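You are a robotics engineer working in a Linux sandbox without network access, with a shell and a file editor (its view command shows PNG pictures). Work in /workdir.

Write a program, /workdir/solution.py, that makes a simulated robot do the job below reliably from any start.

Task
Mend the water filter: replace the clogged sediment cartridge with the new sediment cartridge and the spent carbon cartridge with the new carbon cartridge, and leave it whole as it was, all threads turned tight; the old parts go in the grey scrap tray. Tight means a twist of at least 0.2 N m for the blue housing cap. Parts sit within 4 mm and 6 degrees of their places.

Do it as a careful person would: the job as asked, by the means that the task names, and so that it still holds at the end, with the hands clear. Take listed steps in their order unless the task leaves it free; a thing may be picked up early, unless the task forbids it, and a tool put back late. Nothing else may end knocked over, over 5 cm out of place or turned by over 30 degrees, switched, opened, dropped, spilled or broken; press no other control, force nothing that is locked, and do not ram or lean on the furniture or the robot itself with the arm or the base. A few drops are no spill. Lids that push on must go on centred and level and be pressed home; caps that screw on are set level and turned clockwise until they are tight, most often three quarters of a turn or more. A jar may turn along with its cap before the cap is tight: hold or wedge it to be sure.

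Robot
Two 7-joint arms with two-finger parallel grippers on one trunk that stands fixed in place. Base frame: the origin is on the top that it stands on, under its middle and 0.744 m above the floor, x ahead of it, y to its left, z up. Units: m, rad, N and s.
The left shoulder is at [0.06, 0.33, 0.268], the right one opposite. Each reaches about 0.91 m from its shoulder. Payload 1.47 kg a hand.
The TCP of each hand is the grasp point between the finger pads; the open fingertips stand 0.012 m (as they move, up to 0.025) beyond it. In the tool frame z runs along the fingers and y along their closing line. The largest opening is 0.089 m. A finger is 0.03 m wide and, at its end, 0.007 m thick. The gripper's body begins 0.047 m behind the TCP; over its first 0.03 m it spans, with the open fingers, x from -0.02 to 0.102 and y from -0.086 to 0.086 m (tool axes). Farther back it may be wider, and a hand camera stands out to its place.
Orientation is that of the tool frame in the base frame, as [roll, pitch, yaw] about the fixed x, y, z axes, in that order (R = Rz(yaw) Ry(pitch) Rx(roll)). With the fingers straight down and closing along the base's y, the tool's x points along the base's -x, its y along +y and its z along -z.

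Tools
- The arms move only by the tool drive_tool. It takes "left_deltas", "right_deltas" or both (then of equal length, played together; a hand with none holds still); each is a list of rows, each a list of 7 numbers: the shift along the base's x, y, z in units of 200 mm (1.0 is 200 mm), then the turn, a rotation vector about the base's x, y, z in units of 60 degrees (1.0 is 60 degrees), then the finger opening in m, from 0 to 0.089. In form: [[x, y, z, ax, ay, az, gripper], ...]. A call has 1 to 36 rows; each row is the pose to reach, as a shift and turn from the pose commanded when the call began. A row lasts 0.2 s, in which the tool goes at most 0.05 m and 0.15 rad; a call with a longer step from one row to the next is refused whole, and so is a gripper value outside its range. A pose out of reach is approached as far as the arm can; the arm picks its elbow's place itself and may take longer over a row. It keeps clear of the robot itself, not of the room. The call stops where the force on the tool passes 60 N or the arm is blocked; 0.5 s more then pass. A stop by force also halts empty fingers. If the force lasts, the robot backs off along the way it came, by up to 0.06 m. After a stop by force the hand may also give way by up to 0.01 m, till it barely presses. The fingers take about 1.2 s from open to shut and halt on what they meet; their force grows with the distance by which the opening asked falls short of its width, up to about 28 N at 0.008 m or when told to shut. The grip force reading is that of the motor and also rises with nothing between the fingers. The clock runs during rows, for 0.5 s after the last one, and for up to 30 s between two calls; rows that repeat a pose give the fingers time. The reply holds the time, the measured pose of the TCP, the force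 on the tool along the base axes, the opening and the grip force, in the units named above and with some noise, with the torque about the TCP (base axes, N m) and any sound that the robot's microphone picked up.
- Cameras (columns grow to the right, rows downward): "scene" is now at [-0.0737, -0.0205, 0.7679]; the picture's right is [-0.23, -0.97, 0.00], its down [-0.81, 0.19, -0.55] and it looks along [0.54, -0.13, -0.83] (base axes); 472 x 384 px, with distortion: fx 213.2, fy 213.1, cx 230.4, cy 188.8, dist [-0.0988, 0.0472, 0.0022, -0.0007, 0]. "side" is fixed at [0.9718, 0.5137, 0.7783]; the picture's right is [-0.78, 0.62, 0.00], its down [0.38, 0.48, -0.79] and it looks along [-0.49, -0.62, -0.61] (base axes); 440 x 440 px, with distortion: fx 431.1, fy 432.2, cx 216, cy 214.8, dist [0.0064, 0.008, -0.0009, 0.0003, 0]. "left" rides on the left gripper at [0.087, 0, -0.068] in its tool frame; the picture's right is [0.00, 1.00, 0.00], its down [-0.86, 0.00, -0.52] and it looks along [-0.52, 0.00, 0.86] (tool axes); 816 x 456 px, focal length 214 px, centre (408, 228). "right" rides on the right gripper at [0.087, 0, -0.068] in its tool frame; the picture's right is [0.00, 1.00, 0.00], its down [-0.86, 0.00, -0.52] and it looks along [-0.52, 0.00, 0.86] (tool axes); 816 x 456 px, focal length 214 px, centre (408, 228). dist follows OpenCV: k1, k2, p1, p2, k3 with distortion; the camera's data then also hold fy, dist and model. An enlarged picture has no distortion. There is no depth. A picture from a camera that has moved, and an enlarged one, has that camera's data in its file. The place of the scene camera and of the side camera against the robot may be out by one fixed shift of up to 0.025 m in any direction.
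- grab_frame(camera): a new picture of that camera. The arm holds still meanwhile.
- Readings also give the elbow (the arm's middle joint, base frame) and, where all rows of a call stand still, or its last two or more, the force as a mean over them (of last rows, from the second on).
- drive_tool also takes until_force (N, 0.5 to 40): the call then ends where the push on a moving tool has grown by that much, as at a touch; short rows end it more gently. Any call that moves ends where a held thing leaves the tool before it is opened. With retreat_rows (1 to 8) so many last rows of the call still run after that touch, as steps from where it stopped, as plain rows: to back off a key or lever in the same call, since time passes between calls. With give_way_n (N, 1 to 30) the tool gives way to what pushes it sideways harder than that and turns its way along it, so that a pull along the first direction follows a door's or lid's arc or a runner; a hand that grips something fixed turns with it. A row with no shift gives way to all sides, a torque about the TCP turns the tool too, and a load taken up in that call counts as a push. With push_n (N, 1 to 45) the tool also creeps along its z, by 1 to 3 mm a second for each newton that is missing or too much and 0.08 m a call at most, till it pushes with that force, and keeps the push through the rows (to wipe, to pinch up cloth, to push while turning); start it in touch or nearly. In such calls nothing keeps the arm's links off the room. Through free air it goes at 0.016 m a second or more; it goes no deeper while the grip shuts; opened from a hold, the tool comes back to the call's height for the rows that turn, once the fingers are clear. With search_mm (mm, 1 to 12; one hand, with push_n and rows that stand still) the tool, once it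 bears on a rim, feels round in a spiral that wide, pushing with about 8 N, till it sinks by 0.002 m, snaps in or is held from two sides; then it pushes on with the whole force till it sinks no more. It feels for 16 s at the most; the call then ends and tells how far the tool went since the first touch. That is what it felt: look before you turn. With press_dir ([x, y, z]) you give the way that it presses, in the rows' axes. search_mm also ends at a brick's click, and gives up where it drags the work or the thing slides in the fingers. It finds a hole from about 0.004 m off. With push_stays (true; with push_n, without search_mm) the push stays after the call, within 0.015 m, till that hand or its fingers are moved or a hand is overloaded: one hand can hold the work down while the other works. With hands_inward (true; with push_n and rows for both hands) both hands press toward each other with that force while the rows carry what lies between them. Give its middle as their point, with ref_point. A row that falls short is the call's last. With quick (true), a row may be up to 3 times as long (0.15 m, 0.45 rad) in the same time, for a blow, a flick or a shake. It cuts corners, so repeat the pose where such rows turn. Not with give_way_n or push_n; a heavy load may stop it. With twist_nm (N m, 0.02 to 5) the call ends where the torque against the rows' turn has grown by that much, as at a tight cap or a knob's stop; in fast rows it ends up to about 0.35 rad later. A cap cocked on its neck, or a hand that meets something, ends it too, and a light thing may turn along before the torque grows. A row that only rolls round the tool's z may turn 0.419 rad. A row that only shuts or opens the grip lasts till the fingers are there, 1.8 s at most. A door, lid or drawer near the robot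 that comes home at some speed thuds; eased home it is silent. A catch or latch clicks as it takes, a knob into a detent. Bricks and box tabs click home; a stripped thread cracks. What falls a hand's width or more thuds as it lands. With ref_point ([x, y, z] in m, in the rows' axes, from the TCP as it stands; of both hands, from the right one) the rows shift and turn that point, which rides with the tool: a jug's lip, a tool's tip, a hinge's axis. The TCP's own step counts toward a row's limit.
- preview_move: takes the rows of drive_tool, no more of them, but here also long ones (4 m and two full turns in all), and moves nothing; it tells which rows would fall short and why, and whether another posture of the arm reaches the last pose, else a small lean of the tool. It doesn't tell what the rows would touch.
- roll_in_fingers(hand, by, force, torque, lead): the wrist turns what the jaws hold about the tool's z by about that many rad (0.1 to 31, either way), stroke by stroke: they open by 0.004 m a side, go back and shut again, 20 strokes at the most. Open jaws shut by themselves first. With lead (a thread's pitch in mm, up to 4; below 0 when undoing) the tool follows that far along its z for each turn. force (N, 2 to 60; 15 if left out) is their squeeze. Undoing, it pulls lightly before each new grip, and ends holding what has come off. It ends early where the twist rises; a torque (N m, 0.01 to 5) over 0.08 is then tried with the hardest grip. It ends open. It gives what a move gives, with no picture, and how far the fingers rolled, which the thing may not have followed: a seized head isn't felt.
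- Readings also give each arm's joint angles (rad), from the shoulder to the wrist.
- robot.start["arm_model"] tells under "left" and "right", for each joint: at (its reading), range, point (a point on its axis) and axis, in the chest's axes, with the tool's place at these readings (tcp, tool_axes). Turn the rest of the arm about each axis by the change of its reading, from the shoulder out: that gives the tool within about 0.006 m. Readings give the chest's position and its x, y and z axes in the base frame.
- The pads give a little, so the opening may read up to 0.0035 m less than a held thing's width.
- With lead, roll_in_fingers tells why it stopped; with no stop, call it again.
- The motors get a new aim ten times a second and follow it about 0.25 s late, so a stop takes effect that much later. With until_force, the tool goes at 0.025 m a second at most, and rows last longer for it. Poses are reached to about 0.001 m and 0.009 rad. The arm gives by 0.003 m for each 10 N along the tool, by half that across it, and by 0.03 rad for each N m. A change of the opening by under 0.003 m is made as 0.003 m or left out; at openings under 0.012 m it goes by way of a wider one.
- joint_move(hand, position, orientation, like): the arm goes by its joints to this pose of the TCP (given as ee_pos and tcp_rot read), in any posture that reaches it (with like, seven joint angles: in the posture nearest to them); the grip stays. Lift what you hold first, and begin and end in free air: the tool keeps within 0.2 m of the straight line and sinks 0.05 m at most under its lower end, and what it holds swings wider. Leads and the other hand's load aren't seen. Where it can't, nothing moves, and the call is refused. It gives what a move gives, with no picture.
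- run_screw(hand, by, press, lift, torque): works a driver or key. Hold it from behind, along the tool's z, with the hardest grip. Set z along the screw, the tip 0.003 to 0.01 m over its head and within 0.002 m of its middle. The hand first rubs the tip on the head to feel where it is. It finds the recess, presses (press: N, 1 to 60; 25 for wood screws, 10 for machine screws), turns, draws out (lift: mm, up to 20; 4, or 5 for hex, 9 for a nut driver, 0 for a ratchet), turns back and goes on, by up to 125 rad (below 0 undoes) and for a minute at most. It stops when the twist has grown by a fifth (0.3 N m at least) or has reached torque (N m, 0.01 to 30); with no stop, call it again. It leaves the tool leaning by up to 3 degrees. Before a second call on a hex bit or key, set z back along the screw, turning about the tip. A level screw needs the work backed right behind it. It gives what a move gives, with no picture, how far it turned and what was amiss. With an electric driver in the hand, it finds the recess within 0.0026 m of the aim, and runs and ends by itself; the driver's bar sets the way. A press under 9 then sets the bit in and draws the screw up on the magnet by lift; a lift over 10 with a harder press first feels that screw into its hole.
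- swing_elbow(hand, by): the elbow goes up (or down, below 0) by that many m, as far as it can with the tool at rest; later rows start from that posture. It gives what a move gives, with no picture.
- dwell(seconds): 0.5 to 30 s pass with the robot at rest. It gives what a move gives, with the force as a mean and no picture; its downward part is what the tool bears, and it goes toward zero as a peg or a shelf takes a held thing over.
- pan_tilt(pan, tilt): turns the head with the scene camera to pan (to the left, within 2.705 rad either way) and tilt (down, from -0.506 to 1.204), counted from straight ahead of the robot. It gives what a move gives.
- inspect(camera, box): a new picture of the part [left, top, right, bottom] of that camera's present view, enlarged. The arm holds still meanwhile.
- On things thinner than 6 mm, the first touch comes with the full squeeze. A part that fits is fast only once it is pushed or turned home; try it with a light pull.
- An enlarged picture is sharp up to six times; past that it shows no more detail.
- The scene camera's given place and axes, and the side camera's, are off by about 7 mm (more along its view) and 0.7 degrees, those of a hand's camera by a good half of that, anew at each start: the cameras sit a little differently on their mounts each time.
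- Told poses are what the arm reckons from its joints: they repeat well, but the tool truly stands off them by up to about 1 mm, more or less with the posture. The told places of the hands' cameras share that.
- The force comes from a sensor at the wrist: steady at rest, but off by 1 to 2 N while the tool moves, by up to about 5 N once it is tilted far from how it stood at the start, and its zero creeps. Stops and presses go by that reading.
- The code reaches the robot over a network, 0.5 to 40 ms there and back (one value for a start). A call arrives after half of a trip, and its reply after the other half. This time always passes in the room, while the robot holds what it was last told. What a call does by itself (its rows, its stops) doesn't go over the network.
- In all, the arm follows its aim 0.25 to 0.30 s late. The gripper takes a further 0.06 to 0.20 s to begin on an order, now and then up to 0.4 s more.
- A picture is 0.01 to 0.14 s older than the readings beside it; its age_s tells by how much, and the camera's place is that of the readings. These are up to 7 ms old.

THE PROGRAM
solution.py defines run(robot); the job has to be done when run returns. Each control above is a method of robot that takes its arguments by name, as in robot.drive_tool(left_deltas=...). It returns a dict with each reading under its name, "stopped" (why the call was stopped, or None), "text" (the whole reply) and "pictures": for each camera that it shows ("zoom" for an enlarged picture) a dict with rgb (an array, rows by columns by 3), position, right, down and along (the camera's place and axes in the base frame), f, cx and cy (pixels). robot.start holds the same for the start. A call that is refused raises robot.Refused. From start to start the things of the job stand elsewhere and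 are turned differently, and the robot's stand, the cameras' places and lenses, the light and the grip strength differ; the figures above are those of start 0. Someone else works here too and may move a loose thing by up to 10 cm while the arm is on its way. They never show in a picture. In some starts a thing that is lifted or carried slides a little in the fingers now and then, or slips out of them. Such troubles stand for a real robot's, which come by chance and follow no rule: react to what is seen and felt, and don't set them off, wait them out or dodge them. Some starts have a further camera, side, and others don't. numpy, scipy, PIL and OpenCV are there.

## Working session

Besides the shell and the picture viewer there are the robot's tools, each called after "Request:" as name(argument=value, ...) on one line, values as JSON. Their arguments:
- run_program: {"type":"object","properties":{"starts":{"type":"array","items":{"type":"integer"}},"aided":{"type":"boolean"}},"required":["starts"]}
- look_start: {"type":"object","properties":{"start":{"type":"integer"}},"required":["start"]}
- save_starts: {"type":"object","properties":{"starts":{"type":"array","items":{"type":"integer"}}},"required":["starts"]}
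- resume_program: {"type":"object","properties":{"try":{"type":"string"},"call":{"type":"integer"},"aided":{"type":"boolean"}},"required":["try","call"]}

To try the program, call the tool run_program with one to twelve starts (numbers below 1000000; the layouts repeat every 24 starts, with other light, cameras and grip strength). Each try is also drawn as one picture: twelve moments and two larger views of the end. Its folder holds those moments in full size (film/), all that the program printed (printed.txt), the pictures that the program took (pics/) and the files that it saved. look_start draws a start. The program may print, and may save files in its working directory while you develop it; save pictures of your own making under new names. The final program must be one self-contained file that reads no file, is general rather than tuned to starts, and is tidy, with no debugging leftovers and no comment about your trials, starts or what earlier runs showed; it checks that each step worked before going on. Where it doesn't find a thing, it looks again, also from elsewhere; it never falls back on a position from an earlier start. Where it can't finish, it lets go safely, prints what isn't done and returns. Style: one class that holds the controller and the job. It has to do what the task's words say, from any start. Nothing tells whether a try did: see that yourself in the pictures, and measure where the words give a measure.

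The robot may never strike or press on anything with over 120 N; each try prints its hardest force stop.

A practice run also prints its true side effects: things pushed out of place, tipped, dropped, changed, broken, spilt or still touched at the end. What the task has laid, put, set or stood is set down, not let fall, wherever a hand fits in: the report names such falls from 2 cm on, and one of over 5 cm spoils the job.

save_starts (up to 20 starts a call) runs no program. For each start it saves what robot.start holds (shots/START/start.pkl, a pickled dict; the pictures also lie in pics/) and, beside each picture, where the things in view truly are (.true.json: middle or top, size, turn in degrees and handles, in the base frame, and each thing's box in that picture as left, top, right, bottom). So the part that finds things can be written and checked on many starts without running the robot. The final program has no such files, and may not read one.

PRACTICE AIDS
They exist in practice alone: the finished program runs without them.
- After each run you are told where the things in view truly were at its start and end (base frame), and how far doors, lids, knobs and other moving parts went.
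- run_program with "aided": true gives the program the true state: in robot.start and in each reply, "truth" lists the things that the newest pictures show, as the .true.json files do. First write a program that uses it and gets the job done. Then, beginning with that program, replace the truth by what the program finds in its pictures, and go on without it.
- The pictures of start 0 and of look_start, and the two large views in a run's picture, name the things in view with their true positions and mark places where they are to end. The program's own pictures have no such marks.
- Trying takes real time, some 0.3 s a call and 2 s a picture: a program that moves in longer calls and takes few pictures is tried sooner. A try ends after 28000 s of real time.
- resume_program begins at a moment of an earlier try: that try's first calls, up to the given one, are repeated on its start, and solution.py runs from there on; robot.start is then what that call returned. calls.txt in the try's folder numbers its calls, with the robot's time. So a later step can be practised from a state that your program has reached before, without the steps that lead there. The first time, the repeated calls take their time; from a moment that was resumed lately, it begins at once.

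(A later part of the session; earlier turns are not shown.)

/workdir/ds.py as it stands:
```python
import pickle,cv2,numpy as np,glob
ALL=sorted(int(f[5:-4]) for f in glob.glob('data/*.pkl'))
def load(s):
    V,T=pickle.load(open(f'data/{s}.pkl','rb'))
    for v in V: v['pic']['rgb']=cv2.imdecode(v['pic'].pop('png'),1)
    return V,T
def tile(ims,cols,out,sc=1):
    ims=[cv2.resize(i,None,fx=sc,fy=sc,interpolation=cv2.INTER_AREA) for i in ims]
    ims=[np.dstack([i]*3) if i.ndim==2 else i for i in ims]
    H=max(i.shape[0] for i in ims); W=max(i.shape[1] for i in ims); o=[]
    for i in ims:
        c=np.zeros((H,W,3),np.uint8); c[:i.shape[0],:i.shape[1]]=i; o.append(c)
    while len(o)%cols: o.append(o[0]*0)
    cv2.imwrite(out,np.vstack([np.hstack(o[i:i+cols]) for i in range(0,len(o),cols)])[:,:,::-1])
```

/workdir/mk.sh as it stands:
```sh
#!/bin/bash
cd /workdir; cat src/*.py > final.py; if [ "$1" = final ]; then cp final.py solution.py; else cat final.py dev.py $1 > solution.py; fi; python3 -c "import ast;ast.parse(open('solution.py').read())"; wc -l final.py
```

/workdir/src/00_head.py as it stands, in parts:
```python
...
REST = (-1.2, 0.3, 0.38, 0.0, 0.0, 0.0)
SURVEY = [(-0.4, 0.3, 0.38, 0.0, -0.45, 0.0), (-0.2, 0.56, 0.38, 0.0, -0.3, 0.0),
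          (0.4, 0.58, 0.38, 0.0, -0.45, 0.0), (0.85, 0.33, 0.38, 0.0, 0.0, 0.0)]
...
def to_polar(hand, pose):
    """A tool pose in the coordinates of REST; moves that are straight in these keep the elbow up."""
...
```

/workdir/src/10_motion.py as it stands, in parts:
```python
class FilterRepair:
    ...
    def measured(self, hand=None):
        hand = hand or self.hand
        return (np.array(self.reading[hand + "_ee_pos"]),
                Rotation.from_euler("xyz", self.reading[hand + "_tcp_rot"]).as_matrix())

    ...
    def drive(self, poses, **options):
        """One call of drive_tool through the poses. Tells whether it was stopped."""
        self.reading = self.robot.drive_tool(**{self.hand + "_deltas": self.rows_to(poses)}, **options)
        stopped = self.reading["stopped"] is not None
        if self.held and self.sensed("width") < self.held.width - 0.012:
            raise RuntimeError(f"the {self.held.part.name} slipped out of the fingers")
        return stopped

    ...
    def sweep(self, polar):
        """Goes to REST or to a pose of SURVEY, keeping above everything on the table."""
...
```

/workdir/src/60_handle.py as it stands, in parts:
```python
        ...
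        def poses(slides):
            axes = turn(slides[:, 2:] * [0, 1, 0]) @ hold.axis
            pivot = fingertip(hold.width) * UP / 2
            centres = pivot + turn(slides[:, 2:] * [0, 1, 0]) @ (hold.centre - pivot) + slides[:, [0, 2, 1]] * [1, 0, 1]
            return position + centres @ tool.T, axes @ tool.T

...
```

Request:
run_program(starts=[20], aided=true)

```text
start 20: the program ran to its end; ended at 1778 s after 1481 calls; force stops 0; side effects: filter cap0 is still touched; picture: runs/010_start20/film.png
truly, at the start (base frame, m): three stage water filter middle [0.562, -0.048, 0.056], turned 89.0 degrees; new sediment cartridge middle [0.551, -0.434, 0.066], turned -84.0 degrees; new carbon cartridge middle [0.489, -0.285, 0.066], turned 155.0 degrees; resin cartridge middle [0.574, 0.031, 0.086], turned 89.0 degrees; blue housing cap middle [0.573, -0.138, 0.142], turned -117.0 degrees; blue housing cap middle [0.573, -0.054, 0.142], turned -102.0 degrees; blue housing cap middle [0.574, 0.031, 0.14], turned 89.0 degrees; clogged sediment cartridge middle [0.573, -0.138, 0.086], turned 89.0 degrees; spent carbon cartridge middle [0.573, -0.054, 0.086], turned 89.0 degrees; filter scrap top [0.573, 0.222, -0.001], turned 92.0 degrees; cartridge board middle [0.489, -0.355, 0.0], turned 86.0 degrees; water filter leaflet middle [0.167, 0.003, 0.128], turned 87.0 degrees
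truly, at the end (base frame, m): three stage water filter middle [0.562, -0.048, 0.056], turned 90.0 degrees; new sediment cartridge middle [0.574, -0.138, 0.086], turned -139.0 degrees; new carbon cartridge middle [0.489, -0.285, 0.066], turned 155.0 degrees; resin cartridge middle [0.574, 0.031, 0.086], turned 90.0 degrees; blue housing cap middle [0.573, -0.139, 0.14], turned 161.0 degrees; blue housing cap middle [0.573, -0.054, 0.142], turned -101.0 degrees; blue housing cap middle [0.574, 0.031, 0.14], turned 90.0 degrees; clogged sediment cartridge middle [0.527, 0.223, 0.059], turned 90.0 degrees; spent carbon cartridge middle [0.573, -0.054, 0.086], turned 90.0 degrees; filter scrap top [0.573, 0.222, -0.001], turned 92.0 degrees; cartridge board middle [0.489, -0.355, 0.0], turned 86.0 degrees; grey scrap tray middle [0.573, 0.222, 0.013], turned 92.0 degrees; water filter leaflet middle [0.175, 0.003, 0.128], turned 87.0 degrees
                                                                                                                                                                                                                                                                                                                                                                                                                                                                                                                                                                                                                                                                                                                                                                                                                                                                                                                                                                                                                                                                                                                                                                                                                                                                                                                                                                                                                                                                                                    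                                                                                                                                                                                                                                                                                                                                                                                                                                                                                                                                                                                                                                                                                                                                                                                                                                                                                                                                                                                                                                                           
END sim 1778.5 wall 2380 calls 1481
```

```bash
cd /workdir; ls src runs/010_start20 | head -30; wc -l src/*; grep -v "^ *#.* \. " runs/010_start20/printed.txt | grep -v '^ *$' | grep -v 'pic $' | cut -c1-250 | head -110
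```

```text
runs/010_start20:
calls.txt
data.pkl
film
film.png
pics
printed.txt
solution.py

src:
00_head.py
10_motion.py
20_model.py
30_vision.py
40_find.py
50_look.py
60_handle.py
70_job.py
  208 src/00_head.py
  149 src/10_motion.py
  138 src/20_model.py
  194 src/30_vision.py
  186 src/40_find.py
  113 src/50_look.py
  224 src/60_handle.py
  158 src/70_job.py
 1370 total
> survey
 #4 pic TRUE three stage [0.562, -0.048, 0.056]y89t0 new sediment[0.551, -0.434, 0.066]y-84t0 new carbon c[0.489, -0.285, 0.066]y155t0 resin cartri[0.574, 0.031, 0.086]y89t0 blue housing[0.573, -0.138, 0.142]y-117t0 blue housing[0.573, -0.054, 0.142]
 #6 pic TRUE grey scrap t[0.573, 0.222, 0.013]y92t0
 #13 pic TRUE cartridge bo[0.489, -0.355, 0.0]y86t0
 #19 pic TRUE water filter[0.175, 0.003, 0.128]y87t0
 = calibrate -> True  s1.007 z-0.0061 (6.2s)
 = orient_filter -> [-0.8226,0.2558] [ 0.5735 -0.0536  7.8469]  (0.0s)
 = find_tray -> solid[0.572 0.224 0.012]   (0.4s)
 = search <new carbon cartridge None [0. 0. 1.]> -> [[0.7272,[ 0.4893 -0.2856  0.0668],[-0.001   0.0257  0.9997]],[0.1992,[ 0.507  -0.2906  0.0671],[ 0.343  -0.0826 -0.9357]],[0.1148,[ 0.5096 -0.3162  0.0766],[-0.3507  0.5341  0.7692]]..16]   (10.6s)
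 = search <new sediment cartridge None [0. 0. 1.]> -> [[0.7191,[ 0.5507 -0.4369  0.0652],[0.0221 0.0279 0.9994]],[0.3121,[ 0.0707 -0.258   0.0513],[0.4793 0.4877 0.7297]],[0.3089,[ 0.082  -0.1036  0.0769],[0.5518 0.2355 0.8001]]..16]   (10.4s)
> locate <new sediment cartridge [ 0.5507 -0.4369  0.0652] [0.02 0.03 1.  ]>
 = search <new sediment cartridge [ 0.5507 -0.4369  0.0652] [0.02 0.03 1.  ]> [ 0.5507 -0.4369  0.0652] -> [[0.7946,[ 0.5507 -0.4353  0.0676],[0.0013 0.0091 1.    ]],[0.2616,[ 0.6033 -0.5932  0.0376],[0.892  0.1626 0.4218]],[0.2452,[ 0.5316 -0.5135  
 = polish <new sediment cartridge [ 0.5509 -0.4347  0.0671] [0. 0. 1.]> -> 0.8009   (0.1s)
> locate <new carbon cartridge [ 0.4893 -0.2856  0.0668] [-0.    0.03  1.  ]>
 = search <new carbon cartridge [ 0.4893 -0.2856  0.0668] [-0.    0.03  1.  ]> [ 0.4893 -0.2856  0.0668] -> [[0.6879,[ 0.4876 -0.285   0.0697],[ 0.0094 -0.0087  0.9999]],[0.6778,[ 0.4883 -0.285   0.0659],[-0.0016 -0.0127  0.9999]],[0.6558,[ 0.4885 -0
 = polish <new carbon cartridge [ 0.4889 -0.2855  0.0651] [0. 0. 1.]> -> 0.5602   (0.1s)
> open_housing 0
 > unscrew <sediment housing's cap [ 0.5729 -0.1385  0.1399] [0. 0. 1.]>
  = refit_filter -> True [ 0.5739 -0.0541  7.8455]  (0.5s)
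  = refit_filter -> True [ 0.5736 -0.0541  7.8433]  (0.7s)
  = comes_away -> False   (0.0s)
  = comes_away -> False   (0.0s)
  = comes_away -> True   (0.0s)
  #56 pic TRUE blue housing[0.573, -0.139, 0.154]y-45t0
  = slide_of V hold([0.     0.     0.0419],[-0. -0. -1.]) [0. 0. 0.] -> [ 0.0018 -0.0026  0.0021]   (0.1s)
  #59 pic TRUE blue housing[0.573, -0.139, 0.214]y-45t0
  = slide_of V hold([0.     0.     0.0419],[-0. -0. -1.]) [ 0.0018 -0.0026  0.0021] -> [ 0.0008 -0.0024 -0.0001]   (0.1s)
 > set_down [goal[ 0.404 -0.14   0.028],goal[ 0.404 -0.2    0.028],goal[ 0.416 -0.08   0.028]..8]
   #63 pic TRUE blue housing[0.416, -0.081, 0.078]y-152t0
   = slide_of V hold([0.     0.     0.0419],[-0. -0. -1.]) [ 0.0018 -0.0026  0.0021] -> [ 0.0024 -0.0022 -0.0315]   (0.1s)
  = carry_to -> [goal[ 0.416 -0.08   0.028],[[ 0.4153 -0.0807  0.0705],z[ 0.02  0.02 -1.  ]],0.0647]   (0.5s)
  = lower [[ 0.4153 -0.0807  0.0705],z[ 0.02  0.02 -1.  ]] 0.0200 -> 0.0006   (0.0s)
> scrap_old 0
 > take <clogged sediment cartridge [ 0.5727 -0.1389  0.0855] [0. 0. 1.]> [goal[0.648 0.181 0.058],goal[0.618 0.18  0.058],goal[0.528 0.178 0.058]..12]
  #71 pic TRUE blue housing[0.416, -0.081, 0.029]y-152t0
  = refit_filter -> True [ 0.5742 -0.0544  7.8443]  (0.4s)
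  = plan <clogged sediment cartridge [ 0.5734 -0.1393  0.0855] [0. 0. 1.]> -> plan(hold([-0.0093  0.      0.0604],[ 0.199 -0.    -0.98 ]) open 0.068 [[ 0.5713 -0.1413  0.1466],z[ 0.14  0.14 -0.98]])   (0.9s)
  > pick plan(hold([-0.0093  0.      0.0604],[ 0.199 -0.    -0.98 ]) open 0.068 [[ 0.5713 -0.1413  0.1466],z[ 0.14  0.14 -0.98]]) [V,V]
   = refit_filter -> True [ 0.5738 -0.0545  7.8456]  (0.7s)
   = slide_of V hold([-0.0093  0.      0.0604],[ 0.199 -0.    -0.98 ]) [0. 0. 0.] -> [-0.0007  0.0002  0.0213]   (0.1s)
   #83 pic TRUE clogged sedi[0.573, -0.139, 0.198]y89t0
   = slide_of V hold([-0.0093  0.      0.0604],[ 0.199 -0.    -0.98 ]) [-0.0007  0.0002  0.0213] -> [-0.0008  0.0001  0.0068]   (0.1s)
 > set_down [goal[0.648 0.181 0.058],goal[0.618 0.18  0.058],goal[0.528 0.178 0.058]..12]
   #86 pic TRUE clogged sedi[0.526, 0.224, 0.109]y89t0
   = slide_of V hold([-0.0093  0.      0.0604],[ 0.199 -0.    -0.98 ]) [-0.0007  0.0002  0.0213] -> [-0.0012  0.0007  0.0101]   (0.1s)
  = carry_to -> [goal[0.527 0.223 0.058],[[0.525  0.2207 0.1194],z[ 0.14  0.14 -0.98]],0.0685]   (0.6s)
  = lower [[0.525  0.2207 0.1194],z[ 0.14  0.14 -0.98]] 0.0200 -> 0.0002   (0.0s)
> insert_new 0
 > take <new sediment cartridge [ 0.5509 -0.4347  0.0671] [0. 0. 1.]> [goal[ 0.573 -0.139  0.086]]
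  > locate <new sediment cartridge [ 0.5509 -0.4347  0.0671] [0. 0. 1.]>
   #94 pic TRUE clogged sedi[0.527, 0.223, 0.059]y90t0
   = search <new sediment cartridge [ 0.5509 -0.4347  0.0671] [0. 0. 1.]> [ 0.5509 -0.4347  0.0671] -> [[0.7119,[ 0.5483 -0.449   0.0666],[0.0522 0.2243 0.9731]],[0.2727,[ 0.5416 -0.5137  0.0344],[0.1532 0.9208 0.3588]],[0.2692,[ 0.5965 -0.5768  0.05
   = polish <new sediment cartridge [ 0.5478 -0.4489  0.068 ] [0.05 0.24 0.97]> -> 0.5409   (0.1s)
  > restand <new sediment cartridge [ 0.5478 -0.4489  0.068 ] [0.05 0.24 0.97]> [V,V] [ 0.5731 -0.1393  0.0855]
   = plan <new sediment cartridge [ 0.5478 -0.4489  0.068 ] [0.05 0.24 0.97]> -> plan(hold([0.     0.     0.0258],[-0. -0. -1.]) open 0.068 [[ 0.5491 -0.4428  0.0931],z[-0.05 -0.24 -0.97]])   (1.8s)
   > pick plan(hold([0.     0.     0.0258],[-0. -0. -1.]) open 0.068 [[ 0.5491 -0.4428  0.0931],z[-0.05 -0.24 -0.97]]) [V,V]
    = polish <new sediment cartridge [ 0.548  -0.4486  0.0671] [0.04 0.23 0.97]> -> 0.3135   (0.2s)
    #104 pic TRUE new sediment[0.548, -0.449, 0.064]y-90t13
    = slide_of V hold([0.     0.     0.0258],[-0. -0. -1.]) [0. 0. 0.] -> [ 0.0005 -0.0018 -0.0014]   (0.1s)
    #107 pic TRUE new sediment[0.546, -0.456, 0.115]y-90t13
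    = slide_of V hold([0.     0.     0.0258],[-0. -0. -1.]) [ 0.0005 -0.0018 -0.0014] -> [ 0.0012 -0.0033 -0.001 ]   (0.1s)
   > set_down [goal[ 0.404 -0.212  0.054],goal[ 0.428 -0.368  0.054],goal[ 0.356 -0.176  0.054]..8]
     #110 pic TRUE new sediment[0.403, -0.212, 0.1]y-63t1
     = slide_of V hold([0.0007 0.     0.0243],[-0.  0. -1.]) [ 0.0005 -0.0018 -0.0014] -> [ 0.0007 -0.003  -0.0058]   (0.1s)
    = carry_to -> [goal[ 0.404 -0.212  0.054],[[ 0.4033 -0.2122  0.0786],z[-0. -0. -1.]],0.0685]   (0.4s)
    = lower [[ 0.4033 -0.2122  0.0786],z[-0. -0. -1.]] 0.0200 -> 0.0053   (0.0s)
  > locate <new sediment cartridge [ 0.4044 -0.2121  0.0596] [0. 0. 1.]>
   #118 pic TRUE new sediment[0.402, -0.213, 0.055]y-63t0
   = search <new sediment cartridge [ 0.4044 -0.2121  0.0596] [0. 0. 1.]> [ 0.4044 -0.2121  0.0596] -> [[0.7546,[ 0.4017 -0.213   0.056 ],[0.0022 0.0037 1.    ]],[0.4160,[ 0.3993 -0.0674  0.057 ],[ 0.1122 -0.6211  0.7757]],[0.3965,[ 0.4148 -0.0562  0
   = polish <new sediment cartridge [ 0.4018 -0.2132  0.0553] [0. 0. 1.]> -> 0.7710   (0.1s)
  = plan <new sediment cartridge [ 0.4018 -0.2132  0.0553] [0. 0. 1.]> -> plan(hold([0.     0.     0.0586],[-0. -0. -1.]) open 0.068 [[ 0.4018 -0.2132  0.1139],z[-0. -0. -1.]])   (0.6s)
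  > pick plan(hold([0.     0.     0.0586],[-0. -0. -1.]) open 0.068 [[ 0.4018 -0.2132  0.1139],z[-0. -0. -1.]]) [V,V]
   = polish <new sediment cartridge [ 0.4019 -0.2134  0.0554] [-0.  0.  1.]> -> 0.7163   (0.2s)
   = slide_of V hold([0.     0.     0.0586],[-0. -0. -1.]) [0. 0. 0.] -> [ 0.     -0.0005  0.0072]   (0.1s)
   #131 pic TRUE new sediment[0.402, -0.214, 0.105]y-63t1
   = slide_of V hold([0.     0.     0.0586],[-0. -0. -1.]) [ 0.     -0.0005  0.0072] -> [ 0.0003 -0.0007  0.01  ]   (0.1s)
  #134 pic TRUE new sediment[0.574, -0.139, 0.198]y-139t1
  = slide_of V hold([0.     0.     0.0586],[-0. -0. -1.]) [ 0.     -0.0005  0.0072] -> [ 0.0004 -0.0008  0.0108]   (0.1s)
 = carry_to -> [goal[ 0.573 -0.139  0.086],[[ 0.5731 -0.1393  0.1441],z[ 0.  0. -1.]],0.0685]   (0.5s)
 = lower [[ 0.5731 -0.1393  0.1441],z[ 0.  0. -1.]] -> 0.0002   (0.0s)
> close_housing 0
 > take <sediment housing's cap [ 0.4165 -0.0805  0.0288] [-0. -0.  1.]> [goal[ 0.573 -0.139  0.14 ]]
  > locate <sediment housing's cap [ 0.4165 -0.0805  0.0288] [-0. -0.  1.]>
   #142 pic TRUE new sediment[0.574, -0.138, 0.086]y-139t0
   = search <sediment housing's cap [ 0.4165 -0.0805  0.0288] [-0. -0.  1.]> [ 0.4165 -0.0805  0.0288] -> [[0.6425,[ 0.4175 -0.0838  0.0372],[-0.0862  0.126   0.9883]],[0.6358,[ 0.418  -0.0835  0.0352],[-0.057   0.1467  0.9875]],[0.5859,[ 0.4181 -0.0
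   = polish <sediment housing's cap [ 0.4162 -0.0814  0.0297] [-0.04  0.11  0.99]> -> 0.2990   (0.1s)
  = plan <sediment housing's cap [ 0.4162 -0.0814  0.0297] [-0.04  0.11  0.99]> -> plan(hold([0.     0.     0.0419],[-0. -0. -1.]) open 0.065 [[ 0.4147 -0.0767  0.0713],z[ 0.04 -0.11 -0.99]])   (0.2s)
  > pick plan(hold([0.     0.     0.0419],[-0. -0. -1.]) open 0.065 [[ 0.4147 -0.0767  0.0713],z[ 0.04 -0.11 -0.99]]) [V,V]
   = polish <sediment housing's cap [ 0.4161 -0.0813  0.0288] [0. 0. 1.]> -> 0.4071   (0.2s)
   = slide_of V hold([0.     0.     0.0419],[-0. -0. -1.]) [0. 0. 0.] -> [ 0.0016 -0.0011 -0.0132]   (0.1s)
   = slide_of V hold([0.     0.     0.0419],[-0. -0. -1.]) [ 0.0016 -0.0011 -0.0132] -> [ 0.0026 -0.0016 -0.034 ]   (0.1s)
  #158 pic TRUE blue housing[0.574, -0.14, 0.2]y-170t1
  = slide_of V hold([0.0004 0.     0.0414],[ 0.021  0.    -1.   ]) [ 0.0016 -0.0011 -0.0132] -> [ 0.0017 -0.0009 -0.0071]   (0.1s)
 = carry_to -> [goal[ 0.573 -0.139  0.14 ],[[ 0.5719 -0.1397  0.1813],z[ 0.02  0.01 -1.  ]],0.0647]   (0.6s)
 = lower [[ 0.5719 -0.1397  0.1883],z[ 0.02  0.01 -1.  ]] -> 0.0015   (0.0s)
 > screw hold([0.0004 0.     0.0414],[ 0.021  0.    -1.   ])
  !! screw: the fingers missed the sediment housing's cap
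EXC Traceback (most recent call last):
  File "solution.py", line 1437, in run
    try: (_exp if '_exp' in globals() else FilterRepair.work)(j)
         ~~~~~~~~~~~~~~~~~~~~~~~~~~~~~~~~~~~~~~~~~~~~~~~~~~~~^^^
  File "solution.py", line 1365, in work
    self.close_housing(slot)
    ~~~~~~~~~~~~~~~~~~^^^^^^
  File "solution.py", line 1423, in f
    try: r = g(self, *a, **k)
             ~^^^^^^^^^^^^^^^
  File "solution.py", line 1352, in close_housing
    self.screw(hold)
    ~~~~~~~~~~^^^^^^
```

```bash
cd /workdir && grep -o "#[0-9]* pic\|water filter[^ ]* [^ ]* [^ ]*" runs/010_start20/printed.txt | head -12; sed -n 2,22p runs/010_start20/printed.txt | cut -c1-150; grep -A34 "^ > screw" runs/010_start20/printed.txt | cut -c1-260;  grep -B8 "!! screw" runs/010_start20/printed.txt | cut -c1-260; grep -h "water filter leaflet" -o runs/005_start22/* 2>/dev/null | head -1
```

```text
#4 pic
water filter[0.169, 0.003, 0.128]y88t0
#6 pic
#8 pic
#10 pic
#13 pic
#15 pic
#17 pic
#19 pic
water filter[0.175, 0.003, 0.128]y87t0
#21 pic
#24 pic
 #1 . r t4.7 p[0.3394, -0.5111, 0.3797] psi1.357 F[-0.2, -0.3, 0.0] T[0.04, -0.03, 0.0] w0.0888 g0.0 ez0.51   
 #2 . r t8.5 p[0.1688, -0.6101, 0.3799] psi0.001 F[-0.5, -0.5, 0.3] T[0.08, -0.05, -0.01] w0.0888 g0.0 ez0.51   
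 #3 . l t12.8 p[0.2775, 0.0824, 0.3798] psi0.003 F[-0.1, 0.0, -0.2] T[0.0, -0.02, 0.01] w0.0888 g0.2 ez0.55   
 #4 pic TRUE three stage [0.562, -0.048, 0.056]y89t0 new sediment[0.551, -0.434, 0.066]y-84t0 new carbon c[0.489, -0.285, 0.066]y155t0 resin cartri[0.
 #5 . l t16.0 p[0.5937, 0.1032, 0.3808] psi-0.002 F[-0.4, 0.0, -0.3] T[-0.01, -0.08, 0.0] w0.0888 g0.1 ez0.56   
 #6 pic TRUE grey scrap t[0.573, 0.222, 0.013]y92t0
 #7 . l t19.2 p[0.6098, 0.4416, 0.3796] psi0.004 F[-0.1, 0.2, -0.6] T[-0.02, -0.05, -0.02] w0.0888 g0.0 ez0.56   
 #8 pic 
 #9 . l t21.8 p[0.3364, 0.4462, 0.3799] psi0.003 F[-0.1, 0.3, -0.5] T[-0.03, -0.04, -0.03] w0.0888 g0.2 ez0.47   
 #10 pic 
 #11 . l t24.1 p[0.1682, 0.61, 0.3798] psi-0.006 F[0.1, -0.2, -0.3] T[0.03, 0.01, 0.0] w0.0888 g0.1 ez0.53   
 #12 . r t26.3 p[0.3363, -0.4461, 0.3804] psi-0.003 F[-0.7, -0.8, -0.3] T[0.11, -0.12, 0.06] w0.0888 g0.0 ez0.46   
 #13 pic TRUE cartridge bo[0.489, -0.355, 0.0]y86t0
 #14 . r t28.6 p[0.6084, -0.4422, 0.3796] psi0.002 F[-0.7, -0.6, -0.5] T[0.09, -0.12, 0.03] w0.0888 g0.0 ez0.56   
 #15 pic 
 #16 . r t31.3 p[0.5934, -0.1032, 0.3799] psi-0.001 F[-0.3, -0.4, 0.5] T[0.05, 0.0, 0.03] w0.0888 g0.0 ez0.56   
 #17 pic 
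 #18 . r t33.9 p[0.2776, -0.0828, 0.3802] psi0.005 F[-0.1, -0.4, 0.1] T[0.05, -0.01, -0.01] w0.0888 g0.0 ez0.55   
 #19 pic TRUE water filter[0.175, 0.003, 0.128]y87t0
 = calibrate -> True  s1.007 z-0.0061 (6.2s)
 = orient_filter -> [-0.8226,0.2558] [ 0.5735 -0.0536  7.8469]  (0.0s)
 > screw hold([0.0004 0.     0.0414],[ 0.021  0.    -1.   ])
  #163 . r t313.8 p[0.5726, -0.1379, 0.1889] psi-1.801 F[-0.7, 3.7, -0.1] T[0.01, 0.03, 0.01] w0.0421 g26.8 ez0.53 {'twist_nm': 0.25}  
  #164 . r t316.3 p[0.573, -0.138, 0.1886] psi-2.297 F[0.9, 5.5, -0.8] T[-0.01, 0.02, 0.0] w0.0421 g27.4 ez0.53 {'twist_nm': 0.25}  
  #165 . r t318.3 p[0.573, -0.1379, 0.1886] psi-2.301 F[0.4, 0.0, -0.1] T[-0.01, 0.05, -0.01] w0.0545 g0.2 ez0.53   
  #166 . r t321.4 p[0.5739, -0.1415, 0.1884] psi2.313 F[0.4, 0.3, 0.0] T[-0.04, 0.05, -0.01] w0.0545 g0.0 ez0.53   
  #167 . r t322.2 p[0.5733, -0.139, 0.1888] psi2.306 F[0.4, -0.2, -0.2] T[0.04, 0.06, -0.01] w0.0545 g0.0 ez0.53   
  #168 . r t323.9 p[0.5733, -0.1389, 0.1888] psi2.306 F[0.4, 0.0, 0.1] T[0.01, 0.07, 0.0] w0.0421 g26.8 ez0.53   
  #169 . r t331.4 p[0.5726, -0.139, 0.1881] psi0.607 F[0.7, -0.2, 0.0] T[0.02, 0.06, 0.0] w0.0421 g27.6 ez0.54 {'twist_nm': 0.25}  
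  #170 . r t339.0 p[0.5726, -0.1386, 0.1869] psi-1.093 F[-2.6, 1.4, 2.0] T[0.03, 0.12, 0.02] w0.0421 g27.5 ez0.53 {'twist_nm': 0.25}  
  #171 . r t344.5 p[0.5732, -0.1384, 0.1859] psi-2.301 F[-2.1, 2.7, 1.2] T[0.05, 0.01, 0.01] w0.0421 g27.3 ez0.53 {'twist_nm': 0.25}  
  #172 . r t346.5 p[0.5731, -0.1383, 0.1858] psi-2.306 F[0.3, -0.1, -0.3] T[0.03, 0.03, -0.01] w0.0545 g0.0 ez0.53   
  #173 . r t349.7 p[0.5739, -0.1406, 0.1855] psi2.307 F[0.7, -0.3, -0.3] T[0.05, 0.09, 0.0] w0.0545 g0.1 ez0.53   
  #174 . r t350.4 p[0.5735, -0.1394, 0.1857] psi2.305 F[0.4, 0.1, -0.6] T[-0.01, 0.06, -0.01] w0.0545 g0.1 ez0.53   
  #175 . r t352.4 p[0.5733, -0.139, 0.1857] psi2.306 F[0.5, 0.2, 0.0] T[0.0, 0.06, 0.0] w0.0416 g27.6 ez0.53   
  #176 . r t359.9 p[0.5728, -0.139, 0.1847] psi0.601 F[0.4, 0.1, -0.4] T[0.04, 0.06, -0.01] w0.0416 g27.8 ez0.53 {'twist_nm': 0.25}  
  #177 . r t367.5 p[0.5726, -0.1383, 0.1837] psi-1.096 F[-1.7, 1.8, -0.3] T[0.02, 0.03, 0.01] w0.0416 g27.3 ez0.53 {'twist_nm': 0.25}  
  #178 . r t373.0 p[0.5731, -0.1384, 0.1827] psi-2.296 F[-1.1, 3.6, -0.3] T[0.0, 0.06, 0.01] w0.0416 g28.0 ez0.53 {'twist_nm': 0.25}  
  #179 . r t374.5 p[0.5738, -0.1405, 0.1827] psi-2.301 F[0.8, 0.3, -0.2] T[-0.04, 0.12, 0.0] w0.0545 g0.1 ez0.53   
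  #180 . r t377.7 p[0.574, -0.1409, 0.1827] psi2.305 F[0.8, -0.2, -0.1] T[0.02, 0.12, -0.01] w0.0545 g0.1 ez0.53   
  #181 . r t378.4 p[0.5726, -0.1392, 0.1824] psi2.301 F[0.8, -0.1, -0.4] T[0.02, 0.12, -0.01] w0.0545 g0.0 ez0.53   
  #182 . r t380.1 p[0.573, -0.1388, 0.1828] psi2.299 F[0.9, 0.4, -0.2] T[0.0, 0.09, -0.01] w0.0421 g27.4 ez0.53   
  #183 . r t389.5 p[0.5726, -0.1389, 0.1816] psi0.626 F[0.5, 1.0, 0.2] T[0.04, 0.08, 0.02] w0.0421 g27.1 ez0.53 {'twist_nm': 0.25} STOP stopped in row 35 (right hand): the torque grew by the amount asked; the commanded pose is now the measured on 
  #184 . r t390.6 p[0.5726, -0.1389, 0.1816] psi0.626 F[0.3, 0.2, 0.1] T[0.03, 0.07, -0.01] w0.0421 g26.8 ez0.53   
  #185 . r t391.5 p[0.5728, -0.1386, 0.1816] psi0.620 F[1.4, 0.9, -0.2] T[0.02, 0.09, -0.09] w0.0421 g27.2 ez0.53 {'twist_nm': 0.25} STOP stopped in row 2 (right hand): the torque grew by the amount asked; the commanded pose is now the measured one 
  #186 . r t392.6 p[0.5727, -0.1386, 0.1816] psi0.620 F[1.6, 0.9, -0.4] T[0.06, 0.07, -0.11] w0.0421 g27.3 ez0.53   
  #187 . r t393.6 p[0.5728, -0.1385, 0.1816] psi0.585 F[1.0, 0.4, -0.2] T[0.0, 0.12, -0.1] w0.0421 g26.9 ez0.53 {'twist_nm': 0.25} STOP stopped in row 3 (right hand): the torque grew by the amount asked; the commanded pose is now the measured one 
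  #188 . r t394.7 p[0.5728, -0.1385, 0.1816] psi0.585 F[1.0, -0.1, -0.2] T[0.02, 0.13, -0.12] w0.0421 g27.9 ez0.53   
  #189 . r t395.7 p[0.5731, -0.1381, 0.1816] psi0.556 F[1.2, 0.1, -0.1] T[0.05, 0.1, -0.1] w0.0421 g27.4 ez0.53 {'twist_nm': 0.25} STOP stopped in row 3 (right hand): the torque grew by the amount asked; the commanded pose is now the measured one 
  #190 . r t396.8 p[0.5731, -0.1381, 0.1816] psi0.556 F[1.3, 0.0, -0.2] T[0.06, 0.1, -0.12] w0.0421 g27.4 ez0.53   
  #191 . r t397.8 p[0.5731, -0.138, 0.1816] psi0.527 F[1.0, 0.1, -0.2] T[0.05, 0.12, -0.11] w0.0421 g26.8 ez0.53 {'twist_nm': 0.25} STOP stopped in row 3 (right hand): the torque grew by the amount asked; the commanded pose is now the measured one 
  #192 . r t398.9 p[0.5731, -0.138, 0.1816] psi0.529 F[1.1, -0.1, -0.3] T[0.06, 0.13, -0.14] w0.0421 g26.6 ez0.53   
  #193 . r t399.9 p[0.5732, -0.1379, 0.1817] psi0.496 F[0.5, 0.1, 0.0] T[0.04, 0.08, -0.12] w0.0421 g26.8 ez0.53 {'twist_nm': 0.25} STOP stopped in row 3 (right hand): the torque grew by the amount asked; the commanded pose is now the measured one 
  #194 . r t401.0 p[0.5732, -0.1379, 0.1817] psi0.496 F[0.6, -0.1, 0.0] T[0.04, 0.09, -0.13] w0.0421 g26.3 ez0.53   
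  #195 . r t402.0 p[0.5734, -0.1378, 0.1817] psi0.464 F[0.9, 0.3, -0.5] T[0.04, 0.09, -0.14] w0.0416 g26.3 ez0.53 {'twist_nm': 0.25} STOP stopped in row 3 (right hand): the torque grew by the amount asked; the commanded pose is now the measured one 
  #196 . r t403.1 p[0.5734, -0.1377, 0.1818] psi0.466 F[1.1, 0.4, -0.1] T[0.04, 0.08, -0.16] w0.0416 g26.5 ez0.53   
  #1474 . r t1762.6 p[0.5792, -0.1425, 0.1959] psi-0.941 F[1.7, 0.0, 0.2] T[0.05, 0.18, -0.09] w0.0412 g26.7 ez0.54   
  #1475 . r t1764.0 p[0.5811, -0.1407, 0.2003] psi-1.052 F[0.9, -1.0, -0.4] T[0.16, 0.12, 0.0] w0.0 g22.1 ez0.54 {'twist_nm': 0.25} STOP stopped in row 3 (right hand): the held thing left the tool; the commanded pose is now the measured one 
  #1476 . r t1765.2 p[0.5812, -0.1402, 0.2006] psi-1.051 F[0.6, -0.9, -0.6] T[0.15, 0.09, -0.01] w0.0 g21.7 ez0.54   
  #1477 . r t1770.7 p[0.5727, -0.1389, 0.1998] psi-2.306 F[0.8, -0.5, -0.4] T[0.09, 0.13, -0.01] w0.0 g22.2 ez0.53 {'twist_nm': 0.25}  
  #1478 . r t1772.6 p[0.5724, -0.1384, 0.1997] psi-2.307 F[0.8, -0.6, -0.6] T[0.09, 0.13, -0.01] w0.0541 g0.0 ez0.53   
  #1479 . r t1775.8 p[0.5731, -0.1384, 0.2001] psi2.305 F[1.1, -0.6, -0.1] T[0.11, 0.16, 0.0] w0.0541 g0.0 ez0.53   
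  #1480 . r t1776.5 p[0.573, -0.1401, 0.1997] psi2.303 F[1.2, -0.7, -0.4] T[0.12, 0.19, 0.0] w0.0541 g0.1 ez0.53   
  #1481 . r t1778.5 p[0.573, -0.1401, 0.1998] psi2.303 F[1.0, -0.4, 0.1] T[0.1, 0.15, 0.01] w0.0 g20.3 ez0.53   
  !! screw: the fingers missed the sediment housing's cap
```

```bash
cd /workdir && grep -A46 "^ > unscrew" runs/010_start20/printed.txt | cut -c1-200 | grep ' \. '
```

```text
  #30 . r t83.2 p[0.4873, -0.1561, 0.2492] psi0.652 F[-0.1, -0.3, 0.5] T[0.03, 0.0, 0.01] w0.0888 g0.1 ez0.56   
  #32 . r t86.0 p[0.5575, -0.0816, 0.2706] psi-0.636 F[-0.2, 0.1, 0.0] T[-0.03, -0.04, 0.0] w0.0888 g0.1 ez0.53   
  #34 . r t90.2 p[0.5726, -0.1388, 0.2224] psi-2.299 F[-0.1, -0.1, 0.0] T[0.01, -0.01, 0.0] w0.0888 g0.0 ez0.53   
  #36 . r t92.3 p[0.5727, -0.139, 0.2225] psi-2.298 F[0.0, 0.1, 0.0] T[-0.03, -0.01, 0.0] w0.0589 g0.1 ez0.53   
  #37 . r t94.7 p[0.5735, -0.1397, 0.1817] psi-2.305 F[0.0, 0.0, 0.1] T[0.0, 0.0, 0.0] w0.0589 g0.1 ez0.53 {'until_force': 5}  
  #38 . r t96.4 p[0.5724, -0.1392, 0.1816] psi-2.306 F[-3.3, 0.0, 1.2] T[-0.04, -0.04, -0.02] w0.0421 g27.3 ez0.53   
  #39 . r t99.5 p[0.5726, -0.1392, 0.1819] psi-1.806 F[-0.7, 0.0, -0.1] T[-0.01, -0.02, -0.04] w0.0421 g27.3 ez0.53   
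  #40 . r t106.1 p[0.5723, -0.1383, 0.1846] psi2.304 F[-1.9, 1.8, 0.2] T[0.22, -0.04, -0.04] w0.0421 g27.4 ez0.53   
   #41 . r t107.9 p[0.5723, -0.1384, 0.1846] psi2.304 F[-0.4, 0.7, -0.6] T[0.05, -0.02, 0.0] w0.0421 g27.6 ez0.53 {'until_force': 6} STOP stopped in row 5 (right hand): the force on the tool changed b
   #42 . r t108.6 p[0.5724, -0.1384, 0.1846] psi2.304 F[-3.0, 0.3, 0.5] T[0.04, -0.01, -0.02] w0.0421 g27.6 ez0.53   
  #43 . r t110.1 p[0.5735, -0.1387, 0.1847] psi2.305 F[0.0, 0.1, -0.2] T[-0.02, 0.0, 0.0] w0.0545 g0.1 ez0.53   
  #44 . r t113.3 p[0.573, -0.1392, 0.1845] psi-2.307 F[-0.2, 0.2, -0.1] T[-0.04, -0.04, 0.0] w0.0545 g0.1 ez0.53   
  #45 . r t114.0 p[0.573, -0.1389, 0.1848] psi-2.303 F[-0.1, 0.0, 0.1] T[0.0, -0.02, -0.01] w0.0545 g0.1 ez0.53   
  #46 . r t115.8 p[0.5726, -0.1388, 0.1849] psi-2.303 F[-0.2, 0.0, 0.3] T[0.0, 0.0, 0.01] w0.0416 g26.9 ez0.53   
  #47 . r t122.9 p[0.5727, -0.1382, 0.1876] psi2.302 F[-0.4, -0.1, 0.0] T[-0.03, -0.01, -0.04] w0.0416 g27.3 ez0.53   
   #48 . r t124.7 p[0.5727, -0.1382, 0.1876] psi2.302 F[-1.5, -0.1, -1.5] T[-0.04, 0.06, 0.04] w0.0416 g27.1 ez0.53 {'until_force': 6} STOP stopped in row 5 (right hand): the force on the tool changed
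   #49 . r t125.4 p[0.5727, -0.1382, 0.1876] psi2.302 F[-0.7, 0.0, -0.6] T[-0.02, 0.05, 0.03] w0.0416 g27.0 ez0.53   
  #50 . r t126.9 p[0.573, -0.1382, 0.1879] psi2.302 F[0.0, 0.1, 0.1] T[-0.01, -0.01, 0.0] w0.0545 g0.0 ez0.53   
  #51 . r t130.1 p[0.5732, -0.1389, 0.1873] psi-2.302 F[0.2, 0.4, 0.0] T[-0.05, 0.03, -0.01] w0.0545 g0.2 ez0.53   
  #52 . r t130.8 p[0.5734, -0.1387, 0.1873] psi-2.301 F[0.2, 0.2, 0.0] T[-0.03, 0.02, 0.0] w0.0545 g0.1 ez0.53   
  #53 . r t132.6 p[0.5726, -0.1384, 0.1885] psi-2.302 F[-0.8, -0.1, 2.7] T[-0.02, 0.03, 0.0] w0.0421 g27.2 ez0.53   
  #54 . r t139.7 p[0.5727, -0.1389, 0.1907] psi2.299 F[0.0, 0.8, -0.3] T[-0.03, -0.01, 0.0] w0.0421 g27.3 ez0.53   
   #55 . r t141.2 p[0.573, -0.1391, 0.195] psi2.300 F[0.2, 0.3, -0.2] T[-0.05, 0.02, -0.01] w0.0421 g27.4 ez0.53 {'until_force': 6}  
  #57 . r t142.8 p[0.5727, -0.1392, 0.2097] psi2.300 F[-0.1, 0.1, -0.1] T[-0.01, -0.02, 0.0] w0.0421 g27.3 ez0.54 {'until_force': 9}  
  #58 . r t144.1 p[0.5733, -0.1392, 0.2552] psi2.300 F[0.2, 0.1, -0.7] T[-0.02, 0.03, 0.0] w0.0421 g27.4 ez0.54   
   #61 . r t149.2 p[0.416, -0.0795, 0.1924] psi0.174 F[-0.1, 0.2, -0.2] T[-0.03, -0.02, 0.0] w0.0421 g27.7 ez0.56   
   #62 . r t150.1 p[0.4161, -0.0805, 0.1196] psi0.178 F[0.3, 0.1, -0.4] T[-0.01, 0.04, 0.01] w0.0421 g27.8 ez0.56   
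   #64 . r t151.1 p[0.4146, -0.0809, 0.1205] psi0.168 F[0.0, 0.1, -0.4] T[0.0, 0.0, 0.0] w0.0421 g27.9 ez0.56   
   #65 . r t151.8 p[0.416, -0.0797, 0.1201] psi0.176 F[0.4, 0.1, -0.5] T[0.0, 0.04, 0.0] w0.0421 g27.2 ez0.56   
   #66 . r t153.9 p[0.4151, -0.0815, 0.0821] psi0.169 F[-0.1, -0.1, -0.2] T[0.01, -0.03, 0.0] w0.0421 g27.4 ez0.55 {'until_force': 3.5}  
```

```bash
cd /workdir && python3 - <<'E'
from ds import *
for s in ALL:
    V,T=pickle.load(open(f'data/{s}.pkl','rb')); o=[]
    for i,v in enumerate(V):
        for t in v['truth'] or []:
            if 'leaflet' in t['name'] and (not o or o[-1][1:]!=(t['centre'][:2],t['yaw'])): o.append((i,t['centre'][:2],t['yaw']))
    print(s,o)
E
cp runs/010_start20/data.pkl data/r20.pk
cat > e1.py <<'E'
def _exp(j):
    r=j.robot.r
    def L(tag):
        x=r.grab_frame(camera='scene'); print(tag,[(t['name'][:7],t['centre'],t['yaw'],t['tilt']) for t in x['truth'] if 'leaflet' in t['name'] or 'new sed' in t['name']],j.reading[j.hand+'_joint angles'])
    for i in range(3):
        j.reading=r.dwell(seconds=15); L('dwell')
    j.hand='right'; j.sweep(REST); L('rest'); j.hand='left'
    for p in SURVEY[::-1]+[REST]: j.sweep(p); L('left')
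    j.hand='right'
    for p in SURVEY: j.sweep(p); L('right')
    r.inspect(camera='side',box=[100,0,440,240])
E
./mk.sh e1.py
```

```text
0 [(0, [0.505, 0.115], 51.0)]
1 [(0, [0.182, 0.001], 90.0)]
2 [(0, [0.181, 0.042], 87.0)]
3 [(0, [0.195, -0.023], 88.0)]
7 [(0, [0.175, 0.048], 80.0)]
10 [(0, [0.21, -0.068], 92.0)]
11 [(0, [0.179, -0.004], 101.0)]
12 [(0, [0.178, 0.049], 84.0)]
14 [(0, [0.196, 0.021], 92.0)]
19 [(0, [0.21, 0.083], 85.0)]
23 [(0, [0.472, 0.187], 1.0)]
63 [(0, [0.496, 0.209], 12.0)]
1370 final.py
```

Request:
run_program(starts=[20], aided=true)

```text
start 20: the program ran to its end; ended at 80 s after 28 calls; force stops 0; side effects: none; picture: runs/011_start20/film.png
truly, at the start (base frame, m): three stage water filter middle [0.562, -0.048, 0.056], turned 89.0 degrees; new sediment cartridge middle [0.551, -0.434, 0.066], turned -84.0 degrees; new carbon cartridge middle [0.489, -0.285, 0.066], turned 155.0 degrees; resin cartridge middle [0.574, 0.031, 0.086], turned 89.0 degrees; blue housing cap middle [0.573, -0.138, 0.142], turned -117.0 degrees; blue housing cap middle [0.573, -0.054, 0.142], turned -102.0 degrees; blue housing cap middle [0.574, 0.031, 0.14], turned 89.0 degrees; clogged sediment cartridge middle [0.573, -0.138, 0.086], turned 89.0 degrees; spent carbon cartridge middle [0.573, -0.054, 0.086], turned 89.0 degrees; filter scrap top [0.573, 0.222, -0.001], turned 92.0 degrees; cartridge board middle [0.489, -0.355, 0.0], turned 86.0 degrees; water filter leaflet middle [0.167, 0.003, 0.128], turned 87.0 degrees
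truly, at the end (base frame, m): three stage water filter middle [0.562, -0.048, 0.056], turned 89.0 degrees; new sediment cartridge middle [0.551, -0.434, 0.066], turned -84.0 degrees; new carbon cartridge middle [0.489, -0.285, 0.066], turned 155.0 degrees; resin cartridge middle [0.574, 0.031, 0.086], turned 89.0 degrees; blue housing cap middle [0.573, -0.138, 0.142], turned -117.0 degrees; blue housing cap middle [0.573, -0.054, 0.142], turned -102.0 degrees; blue housing cap middle [0.574, 0.031, 0.14], turned 89.0 degrees; clogged sediment cartridge middle [0.573, -0.138, 0.086], turned 89.0 degrees; spent carbon cartridge middle [0.573, -0.054, 0.086], turned 89.0 degrees; filter scrap top [0.573, 0.222, -0.001], turned 92.0 degrees; water filter leaflet middle [0.175, 0.003, 0.128], turned 87.0 degrees
                                                                                                                                                                                                                                                                                                                                                                                                                                                                                                                                                                                                                                                                                                                                                                                                                                                                                                                                                                                                                                                                                                                                                                                                                                                                                                                                                                                                                                                                                                                                                                                                                                       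                                                                                                                                                                                                                                                                                                                                                                                                                                                                                                                                                                                                                                                                                                                                                                                                                                                                                                                              
END sim 80.4 wall 52 calls 11
```

```bash
cd /workdir && grep -v '^ *$' runs/011_start20/printed.txt | grep -v '^#' | cut -c1-200; ls runs/011_start20/pics | tail -3
```

```text
dwell [('new sed', [0.551, -0.434, 0.066], -84.0, 0), ('water f', [0.167, 0.003, 0.128], 87.0, 0)] [0.857, -0.265, -0.19, 1.81, -0.049, 1.592, -2.468]
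dwell [('new sed', [0.551, -0.434, 0.066], -84.0, 0), ('water f', [0.167, 0.003, 0.128], 87.0, 0)] [0.857, -0.265, -0.19, 1.81, -0.049, 1.592, -2.468]
dwell [('new sed', [0.551, -0.434, 0.066], -84.0, 0), ('water f', [0.167, 0.003, 0.128], 87.0, 0)] [0.857, -0.265, -0.19, 1.81, -0.049, 1.592, -2.468]
rest [('new sed', [0.551, -0.434, 0.066], -84.0, 0), ('water f', [0.169, 0.003, 0.128], 88.0, 0)] [-0.216, -0.775, -0.586, 2.1, -0.4, 1.716, 0.478]
left [('new sed', [0.551, -0.434, 0.066], -84.0, 0), ('water f', [0.169, 0.003, 0.128], 88.0, 0)] [0.529, -0.501, 0.229, 2.061, 0.11, 1.569, -0.122]
left [('new sed', [0.551, -0.434, 0.066], -84.0, 0)] [0.302, 0.003, 0.098, 1.765, -0.003, 0.923, 0.003]
left [('new sed', [0.551, -0.434, 0.066], -84.0, 0)] [-0.014, 0.047, -0.194, 1.646, 0.019, 1.152, -0.012]
left [('new sed', [0.551, -0.434, 0.066], -84.0, 0)] [-0.145, -0.997, -0.141, 2.499, -0.202, 1.189, 0.182]
left [('new sed', [0.551, -0.434, 0.066], -84.0, 0)] [-0.503, -0.677, -0.443, 2.117, -0.271, 1.649, 0.328]
right [('new sed', [0.551, -0.434, 0.066], -84.0, 0)] [0.086, -1.031, -0.257, 2.485, -0.37, 1.244, 0.346]
right [('new sed', [0.551, -0.434, 0.066], -84.0, 0)] [0.332, 0.052, -0.55, 1.648, 0.03, 1.152, -0.016]
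right [('new sed', [0.551, -0.434, 0.066], -84.0, 0)] [0.599, 0.002, -0.202, 1.77, 0.005, 0.918, -0.007]
right [('new sed', [0.551, -0.434, 0.066], -84.0, 0), ('water f', [0.175, 0.003, 0.128], 87.0, 0)] [0.887, -0.478, -0.024, 2.054, -0.012, 1.566, 0.019]
END sim 80.4 wall 52 calls 11
031_scene.png
032_zoom.json
032_zoom.png
```

View /workdir/runs/011_start20/pics/032_zoom.png

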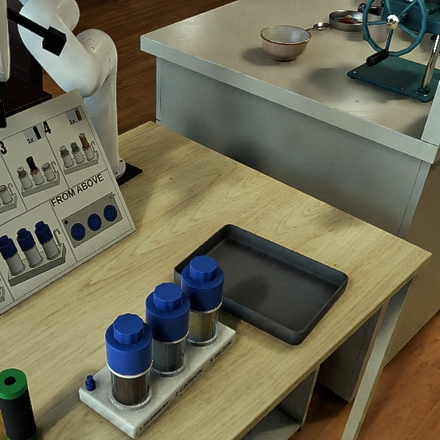

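```bash
cd /workdir && python3 - <<'E'
import pickle,glob,json,numpy as np
for s in list(range(24)):
    T={}
    for f in glob.glob(f'shots/{s}/pics/*.true.json'):
        d=json.load(open(f)); d=d['things'] if isinstance(d,dict) else d
        for t in d: T[t['name']]=t
    L=T.get('water filter leaflet')
    if L and L['centre'][0]<0.3:
        c=np.array(L['centre'][:2]); a=np.radians(L['yaw']); u=np.array([np.cos(a),np.sin(a)])
        q=pickle.load(open(f'shots/{s}/start.pkl','rb'))
        print(s,'R %.3f L %.3f'%(np.linalg.norm(c-.21*u-[.06,-.33]),np.linalg.norm(c+.21*u-[.06,.33])),q['right_joint angles'][:3],q['left_joint angles'][:3])
E
```

```text
1 R 0.172 L 0.170 [1.061, -0.379, -0.374] [1.141, -0.429, -0.443]
2 R 0.196 L 0.153 [1.618, -0.565, -1.056] [1.154, -0.572, -0.454]
3 R 0.160 L 0.202 [-0.019, -0.356, -0.696] [0.833, -0.339, -0.201]
4 R 0.160 L 0.233 [1.082, -0.417, -0.393] [1.173, -0.468, -0.469]
5 R 0.146 L 0.255 [1.117, -0.59, -0.623] [0.627, -0.244, 0.024]
6 R 0.166 L 0.184 [1.515, -0.653, -0.869] [1.103, -0.522, -0.436]
7 R 0.188 L 0.169 [1.08, -0.41, -0.391] [0.829, -0.318, -0.182]
8 R 0.150 L 0.169 [1.107, -0.616, -0.644] [0.654, -0.209, 0.016]
9 R 0.256 L 0.194 [0.935, -0.342, -0.279] [1.637, -0.593, -0.874]
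10 R 0.166 L 0.236 [-0.382, -0.267, -0.389] [1.138, -0.435, -0.443]
11 R 0.199 L 0.150 [1.105, -0.461, -0.414] [1.653, -0.623, -0.899]
12 R 0.195 L 0.157 [0.991, -0.342, -0.314] [1.143, -0.377, -0.45]
13 R 0.161 L 0.181 [1.401, -0.831, -0.853] [0.843, -0.271, -0.175]
14 R 0.201 L 0.162 [1.075, -0.515, -0.426] [0.906, -0.354, -0.255]
18 R 0.176 L 0.184 [1.072, -0.55, -0.429] [0.894, -0.309, -0.229]
19 R 0.243 L 0.172 [1.004, -0.415, -0.347] [0.674, -0.38, -0.386]
20 R 0.156 L 0.166 [1.47, -0.7, -0.873] [0.857, -0.265, -0.19]
21 R 0.193 L 0.173 [1.162, -0.443, -0.447] [0.545, -0.335, -0.161]
22 R 0.214 L 0.177 [1.065, -0.562, -0.415] [0.897, -0.328, -0.239]
```

```bash
cd /workdir && sed -i "s/print('\\\\n' \* 1500 + ' ' \* 3000)/print('\\\\n' * 2600)/" dev.py && grep -n 2600 dev.py; cat > e1.py <<'E'
def _exp(j):
    r=j.robot.r; r.pan_tilt(pan=0,tilt=1.2); last=[None]
    def fol(poses):
        for i in range(0,len(poses),3):
            j.drive(poses[i:i+3]); x=r.grab_frame(camera='scene'); c=[(t['centre'],t['yaw']) for t in x['truth'] if 'leaflet' in t['name']]
            print('MOVED' if c!=last[0] else '     ',j.hand,c,j.reading[j.hand+'_joint angles'][:4],j.reading[j.hand+'_elbow'],np.round(to_polar(j.hand,j.measured()),2)[[0,1,2,4]]); last[0]=c
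    j.follow=fol
    j.hand='right'; j.sweep(REST); j.hand='left'
    for p in SURVEY[::-1]+[REST]: j.sweep(p)
    j.hand='right'
    for p in SURVEY: j.sweep(p)
E
./mk.sh e1.py
```

```text
70:    print('\n' * 2600)
1370 final.py
```

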